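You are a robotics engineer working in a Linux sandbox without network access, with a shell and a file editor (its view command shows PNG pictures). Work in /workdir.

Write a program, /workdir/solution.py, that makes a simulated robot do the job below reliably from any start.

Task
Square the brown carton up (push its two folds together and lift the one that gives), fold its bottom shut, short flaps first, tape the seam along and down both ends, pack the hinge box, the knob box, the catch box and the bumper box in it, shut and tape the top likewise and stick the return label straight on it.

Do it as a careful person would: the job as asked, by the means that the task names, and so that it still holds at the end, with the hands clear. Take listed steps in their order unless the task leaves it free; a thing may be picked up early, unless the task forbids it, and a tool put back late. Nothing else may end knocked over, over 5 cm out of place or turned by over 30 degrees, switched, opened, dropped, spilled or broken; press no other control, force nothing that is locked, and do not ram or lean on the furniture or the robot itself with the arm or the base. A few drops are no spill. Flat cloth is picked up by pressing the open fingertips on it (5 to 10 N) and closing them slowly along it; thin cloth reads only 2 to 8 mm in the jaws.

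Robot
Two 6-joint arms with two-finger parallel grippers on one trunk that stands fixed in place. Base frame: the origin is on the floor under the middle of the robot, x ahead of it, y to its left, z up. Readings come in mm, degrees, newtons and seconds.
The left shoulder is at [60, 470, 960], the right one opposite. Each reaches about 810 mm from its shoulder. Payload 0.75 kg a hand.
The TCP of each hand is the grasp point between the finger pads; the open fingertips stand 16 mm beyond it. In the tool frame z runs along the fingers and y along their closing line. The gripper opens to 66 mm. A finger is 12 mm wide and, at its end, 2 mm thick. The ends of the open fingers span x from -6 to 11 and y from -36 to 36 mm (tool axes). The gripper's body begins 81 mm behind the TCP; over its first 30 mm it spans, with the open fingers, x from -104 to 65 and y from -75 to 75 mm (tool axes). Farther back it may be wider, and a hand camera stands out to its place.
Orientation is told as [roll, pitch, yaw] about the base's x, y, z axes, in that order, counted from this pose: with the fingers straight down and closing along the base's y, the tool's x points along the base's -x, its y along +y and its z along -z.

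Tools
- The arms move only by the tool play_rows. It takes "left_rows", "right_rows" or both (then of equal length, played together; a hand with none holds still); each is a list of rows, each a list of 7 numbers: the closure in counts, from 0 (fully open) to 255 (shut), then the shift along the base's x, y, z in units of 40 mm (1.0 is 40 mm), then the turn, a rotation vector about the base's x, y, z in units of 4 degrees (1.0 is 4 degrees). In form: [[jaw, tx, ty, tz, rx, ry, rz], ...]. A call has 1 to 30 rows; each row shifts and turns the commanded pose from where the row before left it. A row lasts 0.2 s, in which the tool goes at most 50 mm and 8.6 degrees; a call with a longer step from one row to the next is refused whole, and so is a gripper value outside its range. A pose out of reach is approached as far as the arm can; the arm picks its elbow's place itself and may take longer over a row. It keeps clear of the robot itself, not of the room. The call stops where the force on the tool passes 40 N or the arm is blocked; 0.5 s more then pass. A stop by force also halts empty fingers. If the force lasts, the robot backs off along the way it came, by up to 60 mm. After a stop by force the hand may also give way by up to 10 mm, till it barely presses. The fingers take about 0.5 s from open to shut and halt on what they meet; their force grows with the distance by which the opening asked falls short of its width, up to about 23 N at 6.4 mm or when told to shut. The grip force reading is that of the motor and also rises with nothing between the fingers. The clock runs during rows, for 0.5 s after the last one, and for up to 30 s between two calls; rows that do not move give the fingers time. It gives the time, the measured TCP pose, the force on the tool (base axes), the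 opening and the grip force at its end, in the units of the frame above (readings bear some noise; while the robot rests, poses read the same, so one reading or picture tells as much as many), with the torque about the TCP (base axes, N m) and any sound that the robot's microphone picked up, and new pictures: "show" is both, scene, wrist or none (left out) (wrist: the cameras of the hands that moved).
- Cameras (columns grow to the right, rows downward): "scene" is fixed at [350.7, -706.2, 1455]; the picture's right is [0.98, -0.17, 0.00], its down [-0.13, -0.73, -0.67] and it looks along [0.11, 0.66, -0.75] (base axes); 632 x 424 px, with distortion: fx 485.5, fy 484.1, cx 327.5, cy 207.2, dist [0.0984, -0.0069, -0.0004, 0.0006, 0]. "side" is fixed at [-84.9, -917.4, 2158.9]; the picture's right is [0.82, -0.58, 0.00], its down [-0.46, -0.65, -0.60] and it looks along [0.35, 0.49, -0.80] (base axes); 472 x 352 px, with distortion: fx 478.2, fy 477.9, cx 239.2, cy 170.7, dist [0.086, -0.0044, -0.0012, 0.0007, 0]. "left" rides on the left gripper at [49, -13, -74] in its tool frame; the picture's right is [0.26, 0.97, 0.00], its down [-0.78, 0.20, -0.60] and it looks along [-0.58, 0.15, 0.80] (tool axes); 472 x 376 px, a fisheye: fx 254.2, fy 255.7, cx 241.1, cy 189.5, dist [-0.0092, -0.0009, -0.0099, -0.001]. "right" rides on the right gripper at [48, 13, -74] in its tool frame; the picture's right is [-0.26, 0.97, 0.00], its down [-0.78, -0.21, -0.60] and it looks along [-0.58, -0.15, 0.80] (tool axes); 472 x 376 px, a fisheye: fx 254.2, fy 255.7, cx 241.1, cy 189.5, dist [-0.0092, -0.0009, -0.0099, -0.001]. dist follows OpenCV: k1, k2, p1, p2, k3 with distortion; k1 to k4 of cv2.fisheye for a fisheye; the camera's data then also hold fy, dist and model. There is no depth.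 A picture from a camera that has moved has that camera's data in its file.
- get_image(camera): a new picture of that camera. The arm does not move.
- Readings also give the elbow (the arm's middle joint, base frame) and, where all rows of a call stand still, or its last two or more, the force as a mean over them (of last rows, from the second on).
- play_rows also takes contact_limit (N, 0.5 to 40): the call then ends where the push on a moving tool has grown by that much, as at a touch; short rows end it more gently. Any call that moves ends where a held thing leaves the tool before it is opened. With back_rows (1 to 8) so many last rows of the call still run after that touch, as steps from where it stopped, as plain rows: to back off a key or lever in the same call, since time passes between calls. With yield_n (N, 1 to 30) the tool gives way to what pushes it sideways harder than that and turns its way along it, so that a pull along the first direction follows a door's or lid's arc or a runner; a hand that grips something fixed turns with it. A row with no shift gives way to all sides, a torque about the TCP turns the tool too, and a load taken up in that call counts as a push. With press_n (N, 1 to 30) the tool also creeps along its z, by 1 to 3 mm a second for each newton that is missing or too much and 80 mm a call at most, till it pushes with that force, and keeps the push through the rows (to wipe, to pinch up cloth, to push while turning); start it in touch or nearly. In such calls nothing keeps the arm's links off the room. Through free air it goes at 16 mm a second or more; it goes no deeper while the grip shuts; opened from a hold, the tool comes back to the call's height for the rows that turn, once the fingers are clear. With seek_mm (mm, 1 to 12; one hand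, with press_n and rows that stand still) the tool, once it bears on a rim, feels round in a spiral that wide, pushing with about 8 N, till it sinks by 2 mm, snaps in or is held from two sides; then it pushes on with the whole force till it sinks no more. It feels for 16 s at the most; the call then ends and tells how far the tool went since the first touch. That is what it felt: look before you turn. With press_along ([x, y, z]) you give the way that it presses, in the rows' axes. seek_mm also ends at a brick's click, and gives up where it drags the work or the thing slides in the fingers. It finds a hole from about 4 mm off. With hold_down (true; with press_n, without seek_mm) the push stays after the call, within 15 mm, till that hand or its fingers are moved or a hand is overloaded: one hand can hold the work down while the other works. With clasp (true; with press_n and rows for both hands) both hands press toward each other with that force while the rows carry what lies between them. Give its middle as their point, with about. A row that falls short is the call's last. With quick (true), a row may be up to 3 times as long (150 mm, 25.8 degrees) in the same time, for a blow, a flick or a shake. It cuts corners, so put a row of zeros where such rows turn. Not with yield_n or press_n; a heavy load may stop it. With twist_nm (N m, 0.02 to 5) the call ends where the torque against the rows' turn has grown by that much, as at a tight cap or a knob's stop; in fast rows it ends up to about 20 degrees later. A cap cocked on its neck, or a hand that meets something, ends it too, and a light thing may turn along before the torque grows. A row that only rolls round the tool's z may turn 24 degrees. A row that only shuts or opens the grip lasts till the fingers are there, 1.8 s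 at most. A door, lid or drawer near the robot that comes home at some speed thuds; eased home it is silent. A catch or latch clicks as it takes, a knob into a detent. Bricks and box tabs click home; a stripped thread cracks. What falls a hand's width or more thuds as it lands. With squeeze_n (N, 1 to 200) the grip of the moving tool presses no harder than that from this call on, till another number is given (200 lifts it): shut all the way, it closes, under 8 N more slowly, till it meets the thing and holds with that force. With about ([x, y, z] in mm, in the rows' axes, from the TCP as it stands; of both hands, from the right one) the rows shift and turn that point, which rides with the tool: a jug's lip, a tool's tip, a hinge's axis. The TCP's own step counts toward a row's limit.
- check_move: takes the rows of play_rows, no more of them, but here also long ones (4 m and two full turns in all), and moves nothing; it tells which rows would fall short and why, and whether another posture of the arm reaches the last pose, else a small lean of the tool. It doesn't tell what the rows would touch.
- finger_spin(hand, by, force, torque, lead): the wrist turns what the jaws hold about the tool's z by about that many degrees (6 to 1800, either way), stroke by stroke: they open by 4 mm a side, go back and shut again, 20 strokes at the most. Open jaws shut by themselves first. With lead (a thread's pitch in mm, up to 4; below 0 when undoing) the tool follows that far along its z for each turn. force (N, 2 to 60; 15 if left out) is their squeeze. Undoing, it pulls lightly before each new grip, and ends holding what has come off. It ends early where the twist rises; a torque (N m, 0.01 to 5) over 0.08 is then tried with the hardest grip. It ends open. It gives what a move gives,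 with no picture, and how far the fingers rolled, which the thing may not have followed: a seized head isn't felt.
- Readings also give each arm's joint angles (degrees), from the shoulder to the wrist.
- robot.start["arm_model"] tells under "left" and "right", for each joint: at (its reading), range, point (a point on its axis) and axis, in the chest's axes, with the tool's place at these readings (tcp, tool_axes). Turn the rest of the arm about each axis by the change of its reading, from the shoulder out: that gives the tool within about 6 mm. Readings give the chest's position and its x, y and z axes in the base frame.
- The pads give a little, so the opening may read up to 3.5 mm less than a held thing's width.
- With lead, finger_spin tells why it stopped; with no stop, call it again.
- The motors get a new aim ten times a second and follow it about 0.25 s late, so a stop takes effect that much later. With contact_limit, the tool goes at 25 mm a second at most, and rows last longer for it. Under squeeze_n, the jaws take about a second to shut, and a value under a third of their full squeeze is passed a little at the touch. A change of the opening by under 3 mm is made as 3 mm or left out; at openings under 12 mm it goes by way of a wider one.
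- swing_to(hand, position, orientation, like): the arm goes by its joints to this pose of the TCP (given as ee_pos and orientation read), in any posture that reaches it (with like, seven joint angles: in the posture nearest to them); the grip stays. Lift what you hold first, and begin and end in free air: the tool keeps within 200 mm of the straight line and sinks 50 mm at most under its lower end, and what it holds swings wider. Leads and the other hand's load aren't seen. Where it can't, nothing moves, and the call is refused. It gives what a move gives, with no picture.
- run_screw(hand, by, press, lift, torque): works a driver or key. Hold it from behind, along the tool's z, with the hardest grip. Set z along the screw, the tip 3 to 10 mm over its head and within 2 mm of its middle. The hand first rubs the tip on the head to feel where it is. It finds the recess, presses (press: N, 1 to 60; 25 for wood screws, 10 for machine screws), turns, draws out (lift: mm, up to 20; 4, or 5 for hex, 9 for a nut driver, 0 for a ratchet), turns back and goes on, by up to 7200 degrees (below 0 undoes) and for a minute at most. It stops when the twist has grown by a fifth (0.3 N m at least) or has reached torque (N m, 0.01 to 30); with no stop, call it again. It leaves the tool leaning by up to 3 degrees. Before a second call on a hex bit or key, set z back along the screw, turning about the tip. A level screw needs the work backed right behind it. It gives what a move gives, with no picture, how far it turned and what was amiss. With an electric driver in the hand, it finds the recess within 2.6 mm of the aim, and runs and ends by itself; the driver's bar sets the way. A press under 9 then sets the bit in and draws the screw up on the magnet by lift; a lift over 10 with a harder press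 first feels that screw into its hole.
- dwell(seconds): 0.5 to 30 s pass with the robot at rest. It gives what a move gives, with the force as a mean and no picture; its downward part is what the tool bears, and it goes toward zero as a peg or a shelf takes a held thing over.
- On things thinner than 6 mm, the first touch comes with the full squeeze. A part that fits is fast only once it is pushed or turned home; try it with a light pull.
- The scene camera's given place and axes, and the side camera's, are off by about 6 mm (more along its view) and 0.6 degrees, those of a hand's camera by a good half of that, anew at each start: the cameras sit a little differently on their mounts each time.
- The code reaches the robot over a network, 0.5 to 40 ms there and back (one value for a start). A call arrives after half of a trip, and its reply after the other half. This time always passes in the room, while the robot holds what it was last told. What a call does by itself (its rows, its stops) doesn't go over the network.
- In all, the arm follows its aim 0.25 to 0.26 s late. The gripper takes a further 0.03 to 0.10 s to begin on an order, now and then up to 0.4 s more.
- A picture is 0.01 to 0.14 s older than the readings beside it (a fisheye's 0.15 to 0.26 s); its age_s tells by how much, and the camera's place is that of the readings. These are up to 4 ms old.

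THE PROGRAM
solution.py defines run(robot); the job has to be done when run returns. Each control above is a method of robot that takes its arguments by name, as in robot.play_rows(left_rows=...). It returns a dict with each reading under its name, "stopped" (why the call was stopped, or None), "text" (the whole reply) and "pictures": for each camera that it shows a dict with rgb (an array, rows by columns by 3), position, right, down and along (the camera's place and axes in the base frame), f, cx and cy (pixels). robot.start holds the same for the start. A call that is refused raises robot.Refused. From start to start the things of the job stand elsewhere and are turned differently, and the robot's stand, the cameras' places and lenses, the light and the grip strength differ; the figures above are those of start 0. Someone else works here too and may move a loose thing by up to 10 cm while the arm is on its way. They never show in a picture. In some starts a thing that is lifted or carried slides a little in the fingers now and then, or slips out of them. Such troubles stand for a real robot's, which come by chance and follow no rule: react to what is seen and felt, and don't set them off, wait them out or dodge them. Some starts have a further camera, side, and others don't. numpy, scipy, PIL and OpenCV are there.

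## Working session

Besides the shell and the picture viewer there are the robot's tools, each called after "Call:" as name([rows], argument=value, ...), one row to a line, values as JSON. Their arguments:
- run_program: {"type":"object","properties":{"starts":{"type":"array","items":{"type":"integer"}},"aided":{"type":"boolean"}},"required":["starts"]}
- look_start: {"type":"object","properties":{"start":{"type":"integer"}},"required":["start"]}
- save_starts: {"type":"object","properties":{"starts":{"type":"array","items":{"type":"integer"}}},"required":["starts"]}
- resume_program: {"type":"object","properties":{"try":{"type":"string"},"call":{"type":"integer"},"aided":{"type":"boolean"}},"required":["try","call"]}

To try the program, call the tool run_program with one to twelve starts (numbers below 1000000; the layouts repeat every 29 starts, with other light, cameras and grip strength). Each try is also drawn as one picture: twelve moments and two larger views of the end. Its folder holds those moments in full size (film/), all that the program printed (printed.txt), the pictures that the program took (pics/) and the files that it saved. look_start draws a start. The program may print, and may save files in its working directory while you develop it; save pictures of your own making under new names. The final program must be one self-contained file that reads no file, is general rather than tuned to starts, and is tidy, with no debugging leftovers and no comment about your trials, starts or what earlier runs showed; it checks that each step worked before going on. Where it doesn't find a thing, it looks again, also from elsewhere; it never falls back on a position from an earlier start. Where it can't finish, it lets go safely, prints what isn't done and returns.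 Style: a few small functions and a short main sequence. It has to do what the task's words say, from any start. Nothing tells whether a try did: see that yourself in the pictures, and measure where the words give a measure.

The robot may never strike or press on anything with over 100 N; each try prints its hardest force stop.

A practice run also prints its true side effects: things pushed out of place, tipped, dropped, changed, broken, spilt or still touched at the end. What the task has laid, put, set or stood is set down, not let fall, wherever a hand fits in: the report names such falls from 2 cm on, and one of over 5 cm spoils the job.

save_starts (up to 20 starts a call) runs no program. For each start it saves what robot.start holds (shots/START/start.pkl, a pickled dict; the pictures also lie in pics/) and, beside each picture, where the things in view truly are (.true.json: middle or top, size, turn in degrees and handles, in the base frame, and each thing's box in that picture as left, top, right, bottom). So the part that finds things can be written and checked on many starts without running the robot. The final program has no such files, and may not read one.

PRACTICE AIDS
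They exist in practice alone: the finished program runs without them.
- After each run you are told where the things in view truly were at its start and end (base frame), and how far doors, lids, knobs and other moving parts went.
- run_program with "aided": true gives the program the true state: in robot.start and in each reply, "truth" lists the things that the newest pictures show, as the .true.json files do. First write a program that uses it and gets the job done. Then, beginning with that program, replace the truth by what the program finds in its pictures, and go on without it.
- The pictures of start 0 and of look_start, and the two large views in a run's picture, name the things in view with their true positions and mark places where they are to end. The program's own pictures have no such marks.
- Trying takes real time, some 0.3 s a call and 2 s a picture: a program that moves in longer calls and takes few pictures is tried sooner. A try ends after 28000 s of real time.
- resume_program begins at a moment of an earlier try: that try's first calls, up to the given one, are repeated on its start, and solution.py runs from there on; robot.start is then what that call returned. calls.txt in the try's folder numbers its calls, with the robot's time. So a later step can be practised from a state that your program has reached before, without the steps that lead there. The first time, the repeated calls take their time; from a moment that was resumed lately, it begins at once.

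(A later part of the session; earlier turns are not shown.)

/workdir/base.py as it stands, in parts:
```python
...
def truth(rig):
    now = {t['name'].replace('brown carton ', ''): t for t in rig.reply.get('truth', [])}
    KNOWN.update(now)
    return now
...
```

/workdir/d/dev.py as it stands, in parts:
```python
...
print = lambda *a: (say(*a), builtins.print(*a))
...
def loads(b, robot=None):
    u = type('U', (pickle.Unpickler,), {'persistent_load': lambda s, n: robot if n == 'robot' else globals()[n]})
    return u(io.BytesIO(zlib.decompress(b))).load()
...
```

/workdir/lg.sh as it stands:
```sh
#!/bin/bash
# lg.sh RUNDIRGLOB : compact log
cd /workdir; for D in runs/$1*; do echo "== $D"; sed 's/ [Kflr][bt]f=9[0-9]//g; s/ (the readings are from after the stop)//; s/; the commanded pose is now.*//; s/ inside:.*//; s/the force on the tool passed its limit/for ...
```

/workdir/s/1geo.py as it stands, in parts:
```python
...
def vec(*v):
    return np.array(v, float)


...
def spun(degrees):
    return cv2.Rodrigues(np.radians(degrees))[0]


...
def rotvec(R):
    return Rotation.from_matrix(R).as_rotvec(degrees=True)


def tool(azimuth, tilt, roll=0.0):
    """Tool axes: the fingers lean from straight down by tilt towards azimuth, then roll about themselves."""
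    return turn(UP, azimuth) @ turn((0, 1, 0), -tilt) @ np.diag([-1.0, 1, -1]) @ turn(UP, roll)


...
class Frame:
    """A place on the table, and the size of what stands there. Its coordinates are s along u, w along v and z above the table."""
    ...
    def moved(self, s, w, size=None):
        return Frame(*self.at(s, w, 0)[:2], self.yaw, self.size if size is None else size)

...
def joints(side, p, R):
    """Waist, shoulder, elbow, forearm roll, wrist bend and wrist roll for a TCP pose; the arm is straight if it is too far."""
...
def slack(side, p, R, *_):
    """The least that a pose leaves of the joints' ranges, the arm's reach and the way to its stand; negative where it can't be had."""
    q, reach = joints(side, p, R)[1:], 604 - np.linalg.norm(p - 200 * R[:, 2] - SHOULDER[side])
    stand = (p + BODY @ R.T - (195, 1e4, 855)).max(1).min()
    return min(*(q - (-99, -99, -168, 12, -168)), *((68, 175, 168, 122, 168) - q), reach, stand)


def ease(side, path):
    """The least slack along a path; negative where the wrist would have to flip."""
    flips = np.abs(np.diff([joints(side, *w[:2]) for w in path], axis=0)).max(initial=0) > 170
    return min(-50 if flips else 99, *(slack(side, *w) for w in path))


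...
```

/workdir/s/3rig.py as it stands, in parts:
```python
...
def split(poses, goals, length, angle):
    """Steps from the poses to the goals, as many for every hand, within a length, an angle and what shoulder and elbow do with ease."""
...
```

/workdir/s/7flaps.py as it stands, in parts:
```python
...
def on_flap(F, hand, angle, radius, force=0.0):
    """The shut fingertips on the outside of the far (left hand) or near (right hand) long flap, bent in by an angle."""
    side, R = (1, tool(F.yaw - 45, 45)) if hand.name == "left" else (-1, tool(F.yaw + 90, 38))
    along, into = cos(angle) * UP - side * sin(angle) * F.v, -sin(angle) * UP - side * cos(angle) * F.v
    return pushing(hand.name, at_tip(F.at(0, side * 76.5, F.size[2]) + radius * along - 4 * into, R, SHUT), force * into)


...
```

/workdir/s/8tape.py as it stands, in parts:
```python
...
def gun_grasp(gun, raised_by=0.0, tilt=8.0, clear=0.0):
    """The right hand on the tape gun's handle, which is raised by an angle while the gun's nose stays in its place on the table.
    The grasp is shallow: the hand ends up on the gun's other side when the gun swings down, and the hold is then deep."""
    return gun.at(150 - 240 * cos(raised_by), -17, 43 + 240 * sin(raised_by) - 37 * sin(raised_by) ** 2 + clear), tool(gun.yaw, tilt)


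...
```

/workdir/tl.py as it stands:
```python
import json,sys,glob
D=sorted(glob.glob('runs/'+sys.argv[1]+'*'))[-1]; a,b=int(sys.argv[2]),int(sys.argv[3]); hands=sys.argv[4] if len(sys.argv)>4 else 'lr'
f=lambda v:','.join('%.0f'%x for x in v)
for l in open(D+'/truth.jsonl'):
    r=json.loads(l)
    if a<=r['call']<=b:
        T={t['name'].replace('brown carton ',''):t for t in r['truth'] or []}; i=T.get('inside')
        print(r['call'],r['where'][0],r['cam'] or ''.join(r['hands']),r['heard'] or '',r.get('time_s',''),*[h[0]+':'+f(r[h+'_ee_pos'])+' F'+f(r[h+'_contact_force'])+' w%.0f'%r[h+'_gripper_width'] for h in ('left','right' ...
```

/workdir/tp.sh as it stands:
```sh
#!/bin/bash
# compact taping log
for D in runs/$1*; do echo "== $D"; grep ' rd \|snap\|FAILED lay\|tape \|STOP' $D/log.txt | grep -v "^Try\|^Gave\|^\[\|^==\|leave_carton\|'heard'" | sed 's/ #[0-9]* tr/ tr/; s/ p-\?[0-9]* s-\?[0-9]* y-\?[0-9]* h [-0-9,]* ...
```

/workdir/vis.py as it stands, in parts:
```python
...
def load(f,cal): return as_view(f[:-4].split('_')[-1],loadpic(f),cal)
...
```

```bash
cd /workdir; W=90 ./tp.sh 110_start0 | cut -c1-1500; W=90 ./tp.sh 110_start9; W=90 ./tp.sh 110_start3
```

```text
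== runs/110_start0
-126,-48,-12,6 r rd -80,5,-17 tr -125,3,-35 a51 w25 | -126,-34,-12,8  rd -72,5,0 tr -125,0,-21 a51 w26 | -126,-24,-12,8 r rd -70,6,12 tr -126,-1,-10 a52 w27 | -124,14,-5,0  rd -114,1,26 tr -118,17,22 a46 w22 | -100,23,2  rd -99,0,33 tr -96,6,37 a46 w22 | -101,13,2  rd -100,-1,23 tr -100,5,25 a46 w22 | -100,15,5,1,9 r rd -95,-4,11 tr -92,2,14 a46 w22 | -74,15,6,1,10  rd -61,-5,12 tr -59,1,13 a46 w22 | 90,15,10,1,10 Sr rd 117,-7,8 tr 120,-2,9 a46 w22 | FAILED lay_tape the tape broke | 

-126,-48,-12,6 r rd -81,4,-19 tr -125,4,-37 a51 w25 | -126,-34,-12,8  rd -73,5,-1 tr -126,2,-22 a52 w26 | -126,-23,-12,8 r rd -70,7,14 tr -125,3,-9 a52 w27 | -124,14,-5,0  rd -116,0,26 tr -119,13,22 a48 w22 | -100,23,2  rd -100,-0,34 tr -96,7,37 a48 w22 | -100,12,2  rd -99,-1,22 tr -99,5,25 a48 w22 | -100,15,5,1,9 r rd -96,-3,11 tr -93,2,13 a48 w22 | -74,15,6,1,10  rd -61,-5,11 tr -57,1,13 a48 w22 | 90,15,10,1,10 Sr rd 117,-10,8 tr 120,-8,9 a48 w22 | FAILED lay_tape the tape broke | 

-126,-48,-12,6 r rd -78,5,-17 tr -125,5,-36 a51 w26 | -126,-34,-12,8  rd -71,4,-0 tr -125,-0,-22 a52 w26 | -126,-23,-12,8 r rd -70,6,11 tr -127,-1,-12 a53 w27 | -124,14,-5,0  rd -114,-2,21 tr -118,11,17 a47 w22 | -100,23,2  rd -100,-2,32 tr -97,9,35 a47 w22 | -100,14,2  rd -100,-3,22 tr -99,5,24 a48 w22 | -100,15,5,1,9 r rd -96,-5,11 tr -96,4,13 a47 w22 | -74,15,6,1,10 r rd -62,-6,11 tr -60,3,14 a47 w22 | 90,15,10,1,10 rrr rd 117,-8,8 tr 119,-4,9 a47 w22 | 144,-8,50  rd 142,-1,7 tr 146,7,2 a47 w22 | 138,-17,72  rd 137,-1,-1 tr 136,-1,-2 a47 w22 | 139,-29,72  rd 136,-2,-11 tr 133,-1,-11 a47 w22 | 141,-35,72  rd 139,-1,-16 tr 138,1,-17 a46 w22 | 126,-32,72,-7 r rd 111,-5,7 tr 128,-14,-35 a50 w26 | 126,-58,72,-7,1 r rd 110,-7,-25 tr 128,-17,-67 a50 w26 | 142,-52,72  rd 140,-0,-31 tr 160,-10,-72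 a51 w26 | tape 90,94,94,96,68,71,71,72,71,71,67 | 87,85,88,87 | 29,30,32,32 | 

-126,-48,-12,6 rSr rd -81,5,-25 tr -125,1,-44 a51 w25 | -126,-34,-12,8 r rd -73,6,-10 tr -125,-3,-32 a52 w27 | -126,-13,-12,8  rd -71,6,13 tr -126,-4,-10 a52 w27 | -124,14,-5,0  rd -116,-0,18 tr -118,8,14 a47 w22 | -100,23,2  rd -99,1,27 tr -96,3,29 a47 w22 | -100,15,5,1,9 Sr rd -96,-1,11 tr -92,-1,14 a47 w22 | FAILED lay_tape the tape broke | 

-126,-48,-12,6 rSr rd -80,6,-23 tr -126,-1,-43 a50 w26 | -126,-34,-12,8 r rd -73,7,-6 tr -124,-3,-28 a51 w27 | -126,-17,-12,8  rd -72,7,12 tr -125,-3,-11 a51 w27 | -124,14,-5,0  rd -117,2,19 tr -122,13,15 a45 w22 | -100,23,2  rd -103,1,27 tr -99,4,29 a45 w22 | -100,15,5,1,9 Sr rd -99,-0,11 tr -93,-1,14 a46 w22 | FAILED lay_tape the tape broke | 

-126,-48,-12,6 rSr rd -79,5,-25 tr -126,-1,-43 a50 w26 | -126,-34,-12,8 r rd -72,6,-8 tr -126,-4,-30 a51 w27 | -126,-15,-12,8  rd -70,6,10 tr -126,-3,-13 a51 w27 | -124,14,-5,0  rd -117,1,18 tr -120,12,15 a45 w22 | -100,23,2  rd -102,1,25 tr -101,3,27 a46 w22 | -100,15,5,1,9 Sr rd -97,-0,11 tr -92,-2,14 a47 w22 | FAILED lay_tape the tape broke | 

== runs/110_start9
-126,-48,-12,6 r rd -90,2,-22 tr -126,6,-38 a46 w24 | -126,-34,-12,8  rd -83,1,-5 tr -126,2,-24 a47 w25 | -126,-22,-12,8 r rd -81,3,9 tr -124,2,-11 a47 w25 | -124,14,-5,0  rd -115,-0,23 tr -123,13,18 a44 w22 | -100,23,2  rd -101,0,33 tr -100,9,32 a44 w22 | -99,13,2  rd -101,-2,22 tr -101,6,21 a43 w22 | -100,15,5,1,9 r rd -96,-4,14 tr -95,2,13 a44 w22 | -74,15,6,1,10 r rd -60,-4,14 tr -58,3,13 a43 w22 | 90,15,10,1,10 rrr rd 116,-4,12 tr 119,2,10 a44 w22 | 144,-8,50  rd 143,0,8 tr 145,8,3 a43 w22 | 138,-17,72  rd 138,-1,-2 tr 134,2,-2 a43 w22 | 138,-29,72  rd 135,-2,-10 tr 131,-0,-9 a44 w22 | 141,-36,72  rd 136,-1,-14 tr 133,2,-14 a43 w22 | 126,-32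,72,-7 r rd 119,-5,4 tr 126,1,-18 a42 w23 | 126,-58,72,-7,1 r rd 119,-5,-23 tr 125,1,-44 a42 w23 | 142,-52,72  rd 140,-0,-30 tr 148,6,-50 a42 w23 | tape 64,66,68,68,69,69,70,70,72,60,33 | 86,86,87,86 | 32,34,35,38 | 

#423 STOP ['fold_long_flaps:8', 'shut:9'] stopped in row 15 (right hand): the force on the | #446 STOP ['fold_long_flaps:8', 'shut:9'] stopped in row 16 (right hand): the force on the | #469 STOP ['fold_long_flaps:8', 'shut:9'] stopped in row 16 (right hand): the force on the | == runs/110_start3
-126,-48,-12,6 r rd -81,3,-16 tr -125,1,-35 a47 w24 | -126,-34,-12,8  rd -75,4,0 tr -127,-3,-23 a48 w25 | -126,-26,-12,8 r rd -73,3,10 tr -126,-3,-14 a48 w26 | -124,14,-5,0  rd -114,2,27 tr -125,6,21 a45 w22 | -100,23,2  rd -97,0,34 tr -98,3,34 a45 w22 | -103,12,2  rd -102,-1,24 tr -103,3,24 a45 w22 | -100,15,5,1,9 r rd -93,-5,14 tr -93,-2,14 a45 w22 | -74,15,6,1,10 r rd -61,-4,14 tr -60,-1,14 a45 w22 | 90,15,10,1,10 rr rd 117,-5,13 tr 119,-5,12 a45 w22 | 144,-8,50  rd 143,-1,12 tr 148,0,3 a45 w22 | 138,-17,72  rd 140,1,3 tr 139,-1,-1 a45 w22 | 136,-29,72  rd 136,-1,-6 tr 136,-2,-11 a45 w22 | 138,-40,72  rd 136,-1,-17 tr 135,-3,-21 a45 w22 | 126,-32,72,-7 r rd 117,-2,10 tr 126,1,-20 a44 w23 | 126,-58,72,-7,1 r rd 117,-5,-18 tr 126,-2,-47 a44 w23 | 142,-52,72  rd 143,2,-27 tr 154,3,-54 a44 w23 | tape 46,43,43,49,55,66,74,77,80,81,81 | 87,84,83,83 | 32,34,36,36 | 
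```

```bash
cd /workdir; cat t_f.py | head -30; ls shots | tr '\n' ' '; ls shots/0 shots/0/pics; python3 tl.py 110_start7 196 258 r | cut -c1-110 | grep -v ' right \| left \| scene \| side ' | head -40
```

```text
from vis import *
import sys
def blob(run,tag):
    return loads(open(glob.glob(f'runs/{run}*/find_{tag}.bin')[0],'rb').read())
0 1 10 11 12 13 14 15 16 17 18 19 2 20 21 22 23 24 25 26 27 28 3 4 5 6 7 8 9 shots/0:
pics
start.pkl

shots/0/pics:
000_left.json
000_left.png
000_left.true.json
000_right.json
000_right.png
000_right.true.json
000_scene.json
000_scene.png
000_scene.true.json
000_side.json
000_side.png
000_side.true.json
196 put_gun:7 r  374.2 r:576,-591,960 F-1,-2,-2 w66 in 382,-78,911 y-47
197 withdraw:11 l  375.8 r:576,-591,960 F-1,-1,-2 w66 in 382,-78,911 y-47
198 withdraw:10 r  376.9 r:576,-591,961 F-0,-1,-3 w66 in 382,-78,911 y-47
199 withdraw:11 r  378.5 r:558,-589,979 F7,-2,-2 w66 in 382,-78,911 y-47
200 park:3 lr  379.5 r:556,-586,975 F6,-1,-1 w66 in 382,-78,911 y-47
201 view_carton:1 lr  384.7 r:260,-200,1165 F0,0,-3 w66 in 382,-78,911 y-47
206 park:3 l  389.7 r:260,-200,1167 F-0,1,-3 w66 in 382,-78,911 y-47
207 hover:2 r  394.0 r:486,-579,918 F0,-1,3 w66 in 382,-78,911 y-47
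209 take_gun:4 r  396.8 r:475,-597,835 F1,0,2 w66 in 382,-78,911 y-47
210 take_gun:5 r  398.1 r:477,-602,783 F0,0,2 w66 in 382,-78,911 y-47
211 take_gun:6 r  399.6 r:476,-602,781 F-1,1,2 w22 in 382,-78,911 y-47
212 take_gun:11 r  403.0 r:477,-605,1074 F1,-0,-6 w22 in 382,-78,911 y-47
213 hang_gun:3 r thud 405.3 r:427,-516,1109 F-0,-0,0 w0 in 382,-78,911 y-47
214 withdraw:10 l  406.4 r:427,-516,1109 F-0,0,-1 w0 in 382,-78,911 y-47
215 withdraw:11 l  407.9 r:427,-516,1109 F0,0,-0 w0 in 382,-78,911 y-47
216 withdraw:11 r  409.5 r:417,-521,1130 F0,1,-3 w0 in 382,-78,911 y-47
217 park:3 lr  412.1 r:341,-380,1021 F4,1,2 w66 in 382,-78,911 y-47
218 view_carton:1 lr  415.4 r:263,-200,1160 F-1,-1,-4 w66 in 382,-78,911 y-47
223 park:3 l  420.4 r:263,-200,1162 F-1,-2,-2 w66 in 382,-78,911 y-47
224 hover:2 r  424.8 r:455,-599,920 F1,-0,2 w66 in 382,-78,911 y-47
226 look_round:3 lr  429.4 r:384,-183,961 F5,3,-1 w66 in 382,-78,911 y-47
229 look_round:3 lr  433.2 r:371,-196,1008 F-3,-5,-2 w66 in 382,-78,911 y-47
232 look_round:3 lr  437.2 r:332,-308,1004 F3,3,2 w66 in 382,-78,911 y-47
235 look_round:3 lr  440.3 r:468,-519,1053 F-5,-0,-2 w66 in 382,-78,911 y-47
240 look_round:3 lr  445.7 r:379,-122,963 F4,4,0 w66 in 382,-78,911 y-47
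243 look_round:3 lr  449.6 r:373,-135,1008 F-4,-4,-2 w66 in 382,-78,911 y-47
246 look_round:3 lr  453.5 r:332,-248,1003 F3,4,1 w66 in 382,-78,911 y-47
249 look_round:3 lr  456.6 r:468,-457,1053 F-5,0,-3 w66 in 382,-78,911 y-47
254 withdraw:10 l  458.6 r:468,-457,1053 F-5,0,-2 w66 in 382,-78,911 y-47
255 withdraw:11 l  460.2 r:468,-457,1053 F-5,0,-3 w66 in 382,-78,911 y-47
256 withdraw:10 r  461.3 r:468,-457,1053 F-4,0,-2 w66 in 382,-78,911 y-47
257 withdraw:11 r  462.9 r:468,-457,1078 F-7,0,-3 w66 in 382,-78,911 y-47
258 park:3 lr  465.9 r:341,-380,1020 F4,0,1 w66 in 382,-78,911 y-47
```

```bash
cd /workdir; cat vis.py | head -30; python3 - <<'E'
import json,glob
G={}
for k in range(29):
    for f in glob.glob(f'shots/{k}/pics/*.true.json'):
        d=json.load(open(f)); d=d if isinstance(d,list) else d.get('things',d)
        for t in d:
            if 'gun' in t['name']: G[k]=(*[round(x) for x in t['centre'][:2]],round(t['yaw']))
print(G); json.dump(G,open('guns.json','w'))
for l in open('runs/110_start7/truth.jsonl'):
    r=json.loads(l)
    if 190<=r['call']<=214 and not r['cam']: print(r['call'],r['where'][0],[round(x) for x in r['right_ee_pos']],[round(x) for x in r['right_joint angles']],r['right_gripper_width'],r['stopped'],[([round(x) for x in t['centre']],round(t['yaw']),t['tilt']) for t in r['truth'] if 'gun' in t['name']])
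E
W=170 ./lg.sh 110_start7 | grep -v ' rd \|held ' | tail -22 | head -12
```

```text
import glob,json,pickle,time
exec(''.join(open(f).read() for f in sorted(glob.glob('/workdir/s/[0-8]*.py'))))
from geo import loadpic,start
from geo import truth as shot_truth
np.set_printoptions(precision=1,suppress=True,linewidth=200)
CAM={'left':vec(49,-13,-74),'right':vec(48,13,-74)}
CAX={'left':np.array([[.26,.97,0],[-.78,.2,-.6],[-.58,.15,.8]]),'right':np.array([[-.26,.97,0],[-.78,-.21,-.6],[-.58,-.15,.8]])}
def as_view(n,c,cal):
    c={k:(np.array(x) if isinstance(x,list) else x) for k,x in c.items()}; read=None
    if n in CAM:
        U,_,Vt=np.linalg.svd(np.array([c[k] for k in ('right','down','along')]).T@CAX[n]); R=U@Vt; read=(c['position']-R@CAM[n],R)
    return View(n,c,cal,read)
def load(f,cal): return as_view(f[:-4].split('_')[-1],loadpic(f),cal)
COL=np.uint8([(0,128,128),(30,30,30),(170,120,70),(255,120,0),(255,255,0),(255,0,0),(0,0,255),(0,200,0),(100,130,30),(255,255,255)])
def draw(v,faces,errors=None,paint=False,k=1.5,crop=None):
    im=cv2.resize(COL[v.paint] if paint else np.uint8(v.rgb),None,fx=k,fy=k,interpolation=cv2.INTER_NEAREST if paint else cv2.INTER_CUBIC)
    if faces is not None:
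        px=v.pixels(rim(faces),errors).reshape(-1,2)
        for p in px:
            if abs(p).max()<2000: cv2.circle(im,(int((p[0]+.5)*k),int((p[1]+.5)*k)),1 if k>1.2 else 0,(255,0,255),-1)
        if crop:
            c=np.clip(np.median(px,0)*k-crop/2,0,np.maximum(vec(*im.shape[1::-1])-crop,0)).astype(int); im=im[c[1]:c[1]+crop,c[0]:c[0]+crop]
    return im
def sheet(ims,cols,f='v/a.png'):
    h=max(i.shape[0] for i in ims); w=max(i.shape[1] for i in ims); out=np.zeros((h*-(-len(ims)//cols),w*cols,3),np.uint8)
    for n,i in enumerate(ims): out[n//cols*h:n//cols*h+i.shape[0],n%cols*w:n%cols*w+i.shape[1]]=i
    cv2.imwrite(f,out[:,:,::-1])
def true_flat(T):
    t=T['brown carton back wall']; u=unit(np.cross(UP,t['axis'])); u*=-np.sign(u[1]); c=vec(*t['centre'])-75*u; return vec(*c[:2],bearing(u))
_p=print
{2: (533, -604, 3), 10: (495, -673, 20), 28: (565, -587, 21)}
190 hang_gun:3 [384, -425, 1142] [-12, -26, 0, 111, 38, 68, -61] 21.9 None [([385, -407, 1031], 20, 85)]
191 hang_gun:4 [382, -424, 1143] [-12, -26, 0, 111, 38, 68, -61] 21.9 None [([380, -406, 1031], 27, 86)]
192 hang_gun:5 [382, -424, 1142] [-12, -26, 0, 111, 38, 68, -60] 21.6 None [([380, -407, 1031], 26, 86)]
193 put_gun:4 [636, -601, 1007] [-13, 17, 0, 102, -12, -5, 10] 21.6 None [([682, -604, 900], -16, 67)]
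194 put_gun:5 [577, -591, 962] [-13, 11, 0, 113, -26, -1, 22] 21.6 None [([648, -598, 868], -15, 49)]
195 put_gun:6 [577, -590, 961] [-13, 11, 0, 113, -26, -1, 22] 65.9 None [([563, -602, 769], -13, 0)]
196 put_gun:7 [576, -591, 960] [-13, 11, 0, 113, -26, -1, 23] 65.9 None [([563, -602, 769], -13, 0)]
197 withdraw:11 [576, -591, 960] [-13, 11, 0, 113, -26, -1, 23] 65.9 None [([563, -602, 769], -13, 0)]
198 withdraw:10 [576, -591, 961] [-13, 11, 0, 113, -26, -1, 23] 65.9 None [([563, -602, 769], -13, 0)]
199 withdraw:11 [558, -589, 979] [-13, 6, 0, 116, -28, 1, 25] 65.9 None [([563, -602, 769], -13, 0)]
200 park:3 [556, -586, 975] [-13, 6, 0, 117, -28, 0, 25] 65.9 None [([563, -602, 769], -13, 0)]
201 view_carton:1 [260, -200, 1165] [58, -21, 0, 96, -8, 76, 13] 65.9 None []
206 park:3 [260, -200, 1167] [58, -21, 0, 96, -8, 76, 13] 65.9 None []
207 hover:2 [486, -579, 918] [-14, 15, 0, 99, -2, 57, -2] 65.9 None [([563, -602, 769], -13, 0)]
209 take_gun:4 [475, -597, 835] [-17, 22, 0, 106, -2, 43, -4] 65.9 None [([563, -602, 769], -13, 0)]
210 take_gun:5 [477, -602, 783] [-17, 29, 0, 107, -2, 35, -5] 65.9 None [([563, -602, 769], -13, 0)]
211 take_gun:6 [476, -602, 781] [-17, 29, 0, 107, -1, 35, -6] 21.6 None [([563, -603, 769], -12, 0)]
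212 take_gun:11 [477, -605, 1074] [-17, 10, 0, 75, -2, 87, -5] 21.6 None [([522, -596, 983], -13, 61)]
213 hang_gun:3 [427, -516, 1109] [-15, -13, 0, 99, 16, 71, -32] 0.0 stopped in row 7 (right hand): the held thing left the tool; the commanded pose is now the measured one [([402, -331, 767], 6, 176)]
214 withdraw:10 [427, -516, 1109] [-15, -13, 0, 99, 16, 71, -32] 0.0 None [([402, -331, 767], 6, 176)]
  #194 !! hands (99, 0) slack (-8, 'r', 1)
  #194 put_gun:5 {'right hand out of reach, approached as far as the arm can': "row 6 (row 6: the arm can't take that pose from this posture; short by 5.0 mm and 1.0 degr
  REACH ['put_gun:5', 'tape:19'] [41.6, 38.0, 0.0, 59.7, 48.7, 61.2, -78.0] [-13.4, 11.4, 0.0, 113.2, -25.9, -1.4, 22.2]
  #196 put_gun:7 {'right hand out of reach, approached as far as the arm can': "row 1 (row 1: the arm can't take that pose from this posture; short by 42.0 mm and 1.0 deg
  REACH ['put_gun:7', 'tape:19'] [41.6, 38.0, 0.0, 59.7, 48.7, 61.2, -78.0] [-13.3, 11.4, 0.0, 113.3, -26.0, -0.7, 23.2]
  FAILED put_gun a move was stopped: out of reach
[put_gun] #196 t=374  lw=87 carton:325,-131,866 y-47 t90
Trying again: a move was stopped: out of reach.
  #198 !! hands (99, 0) slack (-10, 'r', 0)
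  #199 !! hands (99, 0) slack (-11, 'r', 0)
  #200 !! hands (99, 0) slack (-10, 'r', 0)
  #200 park:3 {'right hand out of reach, approached as far as the arm can': "row 2 (row 2: the arm can't take that pose from this posture; short by 14.0 mm and 4.0 degree
```

```bash
cd /workdir; grep -h "#194 put_gun\|#196 put_gun" runs/110_start7/log.txt | cut -c1-330; cat sub.py; python3 - <<'E'
import json,glob
G={}
for D in glob.glob('runs/*/truth.jsonl'):
    k=int(D.split('start')[1].split('/')[0])%29
    if k in G: continue
    for i,l in enumerate(open(D)):
        r=json.loads(l)
        g=[t for t in r.get('truth') or [] if 'gun' in t['name']]
        if r['call']<16 and g: G[k]=(*[round(x) for x in g[0]['centre'][:2]],round(g[0]['yaw'])); break
        if i>16: break
print(sorted(G.items())); json.dump(G,open('guns.json','w'))
import collections
for D in sorted(glob.glob('runs/1[01]*/truth.jsonl')):
    for l in open(D):
        if 'take_gun:11' in l[:80]:
            r=json.loads(l); print(D[5:-12],[t['tilt'] for t in r['truth'] or [] if 'gun' in t['name']],end='; ')
E
```

```text
  #194 put_gun:5 {'right hand out of reach, approached as far as the arm can': "row 6 (row 6: the arm can't take that pose from this posture; short by 5.0 mm and 1.0 degrees)"}
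  #196 put_gun:7 {'right hand out of reach, approached as far as the arm can': "row 1 (row 1: the arm can't take that pose from this posture; short by 42.0 mm and 1.0 degrees)"}
def sub(p,*pairs):
    s=open(p).read()
    for a,b in pairs:
        assert s.count(a)==1,(p,a,s.count(a))
        s=s.replace(a,b)
    open(p,'w').write(s)
def put(p,name,text):
    """replace the top-level def `name` by text"""
    import re
    s=open(p).read()
    m=re.search(r'^def '+name+r'\(.*?(?=^\n\n\S|\Z)',s,re.S|re.M); assert m,(p,name)
    s=s[:m.start()]+(text.strip('\n')+'\n' if text else '')+s[m.end()+(0 if text else 2):]
    open(p,'w').write(s.rstrip('\n')+'\n')
[(0, (578, -456, 29)), (1, (474, -526, 10)), (2, (533, -604, 3)), (3, (474, -526, 10)), (4, (488, -615, -3)), (5, (489, -670, 8)), (6, (601, -462, 37)), (7, (593, -583, -13)), (8, (552, -515, 21)), (9, (514, -670, 12)), (12, (499, -542, 32)), (14, (475, -443, -9)), (15, (455, -476, 11)), (16, (402, -708, 5)), (20, (524, -526, 10)), (22, (495, -366, 13)), (23, (450, -469, 10)), (25, (543, -581, 31)), (27, (516, -453, -8))]
101_start0 [73]; 101_start0 [73]; 101_start0 [73]; 101_start1 [61]; 101_start2 [55]; 101_start3 [71]; 101_start3 [69]; 101_start3 [69]; 101_start4 [68]; 101_start4 [68]; 101_start5 [56]; 101_start5 [55]; 105_start0 [32]; 106_start0 [71]; 107_start0 [0]; 108_start0 [0]; 109_start0 [0]; 109_start0 [0]; 110_start0 [63]; 110_start0 [65]; 110_start0 [66]; 110_start0 [65]; 110_start0 [65]; 110_start0 [66]; 110_start3 [62]; 110_start7 [59]; 110_start7 [61]; 110_start9 [57]; 
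```

```bash
cd /workdir; cat > t_pg.py <<'E'
from vis import *
G=json.load(open('guns.json'))
def path(place): return [(vec(380,-420,1140),tool(40,48)),gun_grasp(place, 75, 48, 70), gun_grasp(place, 68, 70, 40)]+[gun_grasp(place, *step) for step in ((62, 68), (50, 56), (35, 42), (20, 28), (8, 16), (0, 10))]
def dense(P): return [(a[0]+k*(b[0]-a[0]),spun(k*rotvec(b[1]@a[1].T))@a[1]) for a,b in zip(P,P[1:]) for k in (0,.25,.5,.75)]
for k,g in sorted(G.items(),key=lambda x:int(x[0])):
    r=[]
    for d in (0,10,-10,18,-18):
        P=path(Frame(*g[:2],g[2]+d).moved(-15,0)); r.append('%d/%d'%(ease('right',P),ease('right',dense(P))))
    print(k,g,*r, ' take',int(ease('right',[gun_grasp(Frame(*g))])))
F=Frame(380,-75,-50,(227,157,103))
for a,r in ((0,60),(45,58),(65,54),(91,48)):
    class H: name='right'
    p=on_flap(F,H,a,r,8); print(a,joints('right',*p[:2]),slack('right',*p))
E
python3 t_pg.py
```

```text
0 [578, -456, 29] 21/21 29/29 11/10 33/33 2/1  take 28
1 [474, -526, 10] 11/11 15/15 1/1 18/18 -7/-9  take 15
2 [533, -604, 3] 12/12 21/21 2/1 26/26 -4/-8  take 23
3 [474, -526, 10] 11/11 15/15 1/1 18/18 -7/-9  take 15
4 [488, -615, -3] 9/9 17/17 -1/-2 20/20 -50/-50  take 18
5 [489, -670, 8] 22/22 26/27 16/16 30/31 8/8  take 25
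6 [601, -462, 37] 30/30 30/31 20/20 27/28 12/11  take 31
7 [593, -583, -13] -50/-11 1/0 0/0 10/10 9/8  take 27
8 [552, -515, 21] 19/19 26/26 9/9 29/30 1/0  take 25
9 [514, -670, 12] 26/26 30/31 19/19 34/35 11/11  take 28
12 [499, -542, 32] 23/23 27/28 19/19 31/32 16/15  take 25
14 [475, -443, -9] 2/1 -50/-50 10/10 -1/-1 13/13  take 12
15 [455, -476, 11] 7/6 11/11 -4/-5 14/14 -5/-6  take 12
16 [402, -708, 5] 19/19 23/23 15/16 27/29 13/13  take 21
20 [524, -526, 10] 10/10 19/19 0/0 22/22 -50/-10  take 20
22 [495, -366, 13] -7/-9 2/2 0/-1 11/11 8/8  take 15
23 [450, -469, 10] 4/3 10/10 -6/-8 12/13 -3/-3  take 11
25 [543, -581, 31] 29/30 34/35 25/25 31/32 19/19  take 31
27 [516, -453, -8] -1/-1 -6/-9 10/9 0/0 16/16  take 16
0 [ 58.2   1.  126.4 -37.9  18.3  50.8] 6.295122824270905
45 [ 56.1  10.  119.5 -36.   17.2  47.8] 5.159186915479953
65 [ 55.8  13.8 118.9 -40.7  15.3  52.6] 3.268436620457429
91 [ 56.   17.2 120.1 -52.9  12.6  65.4] 0.5987979147574247
```

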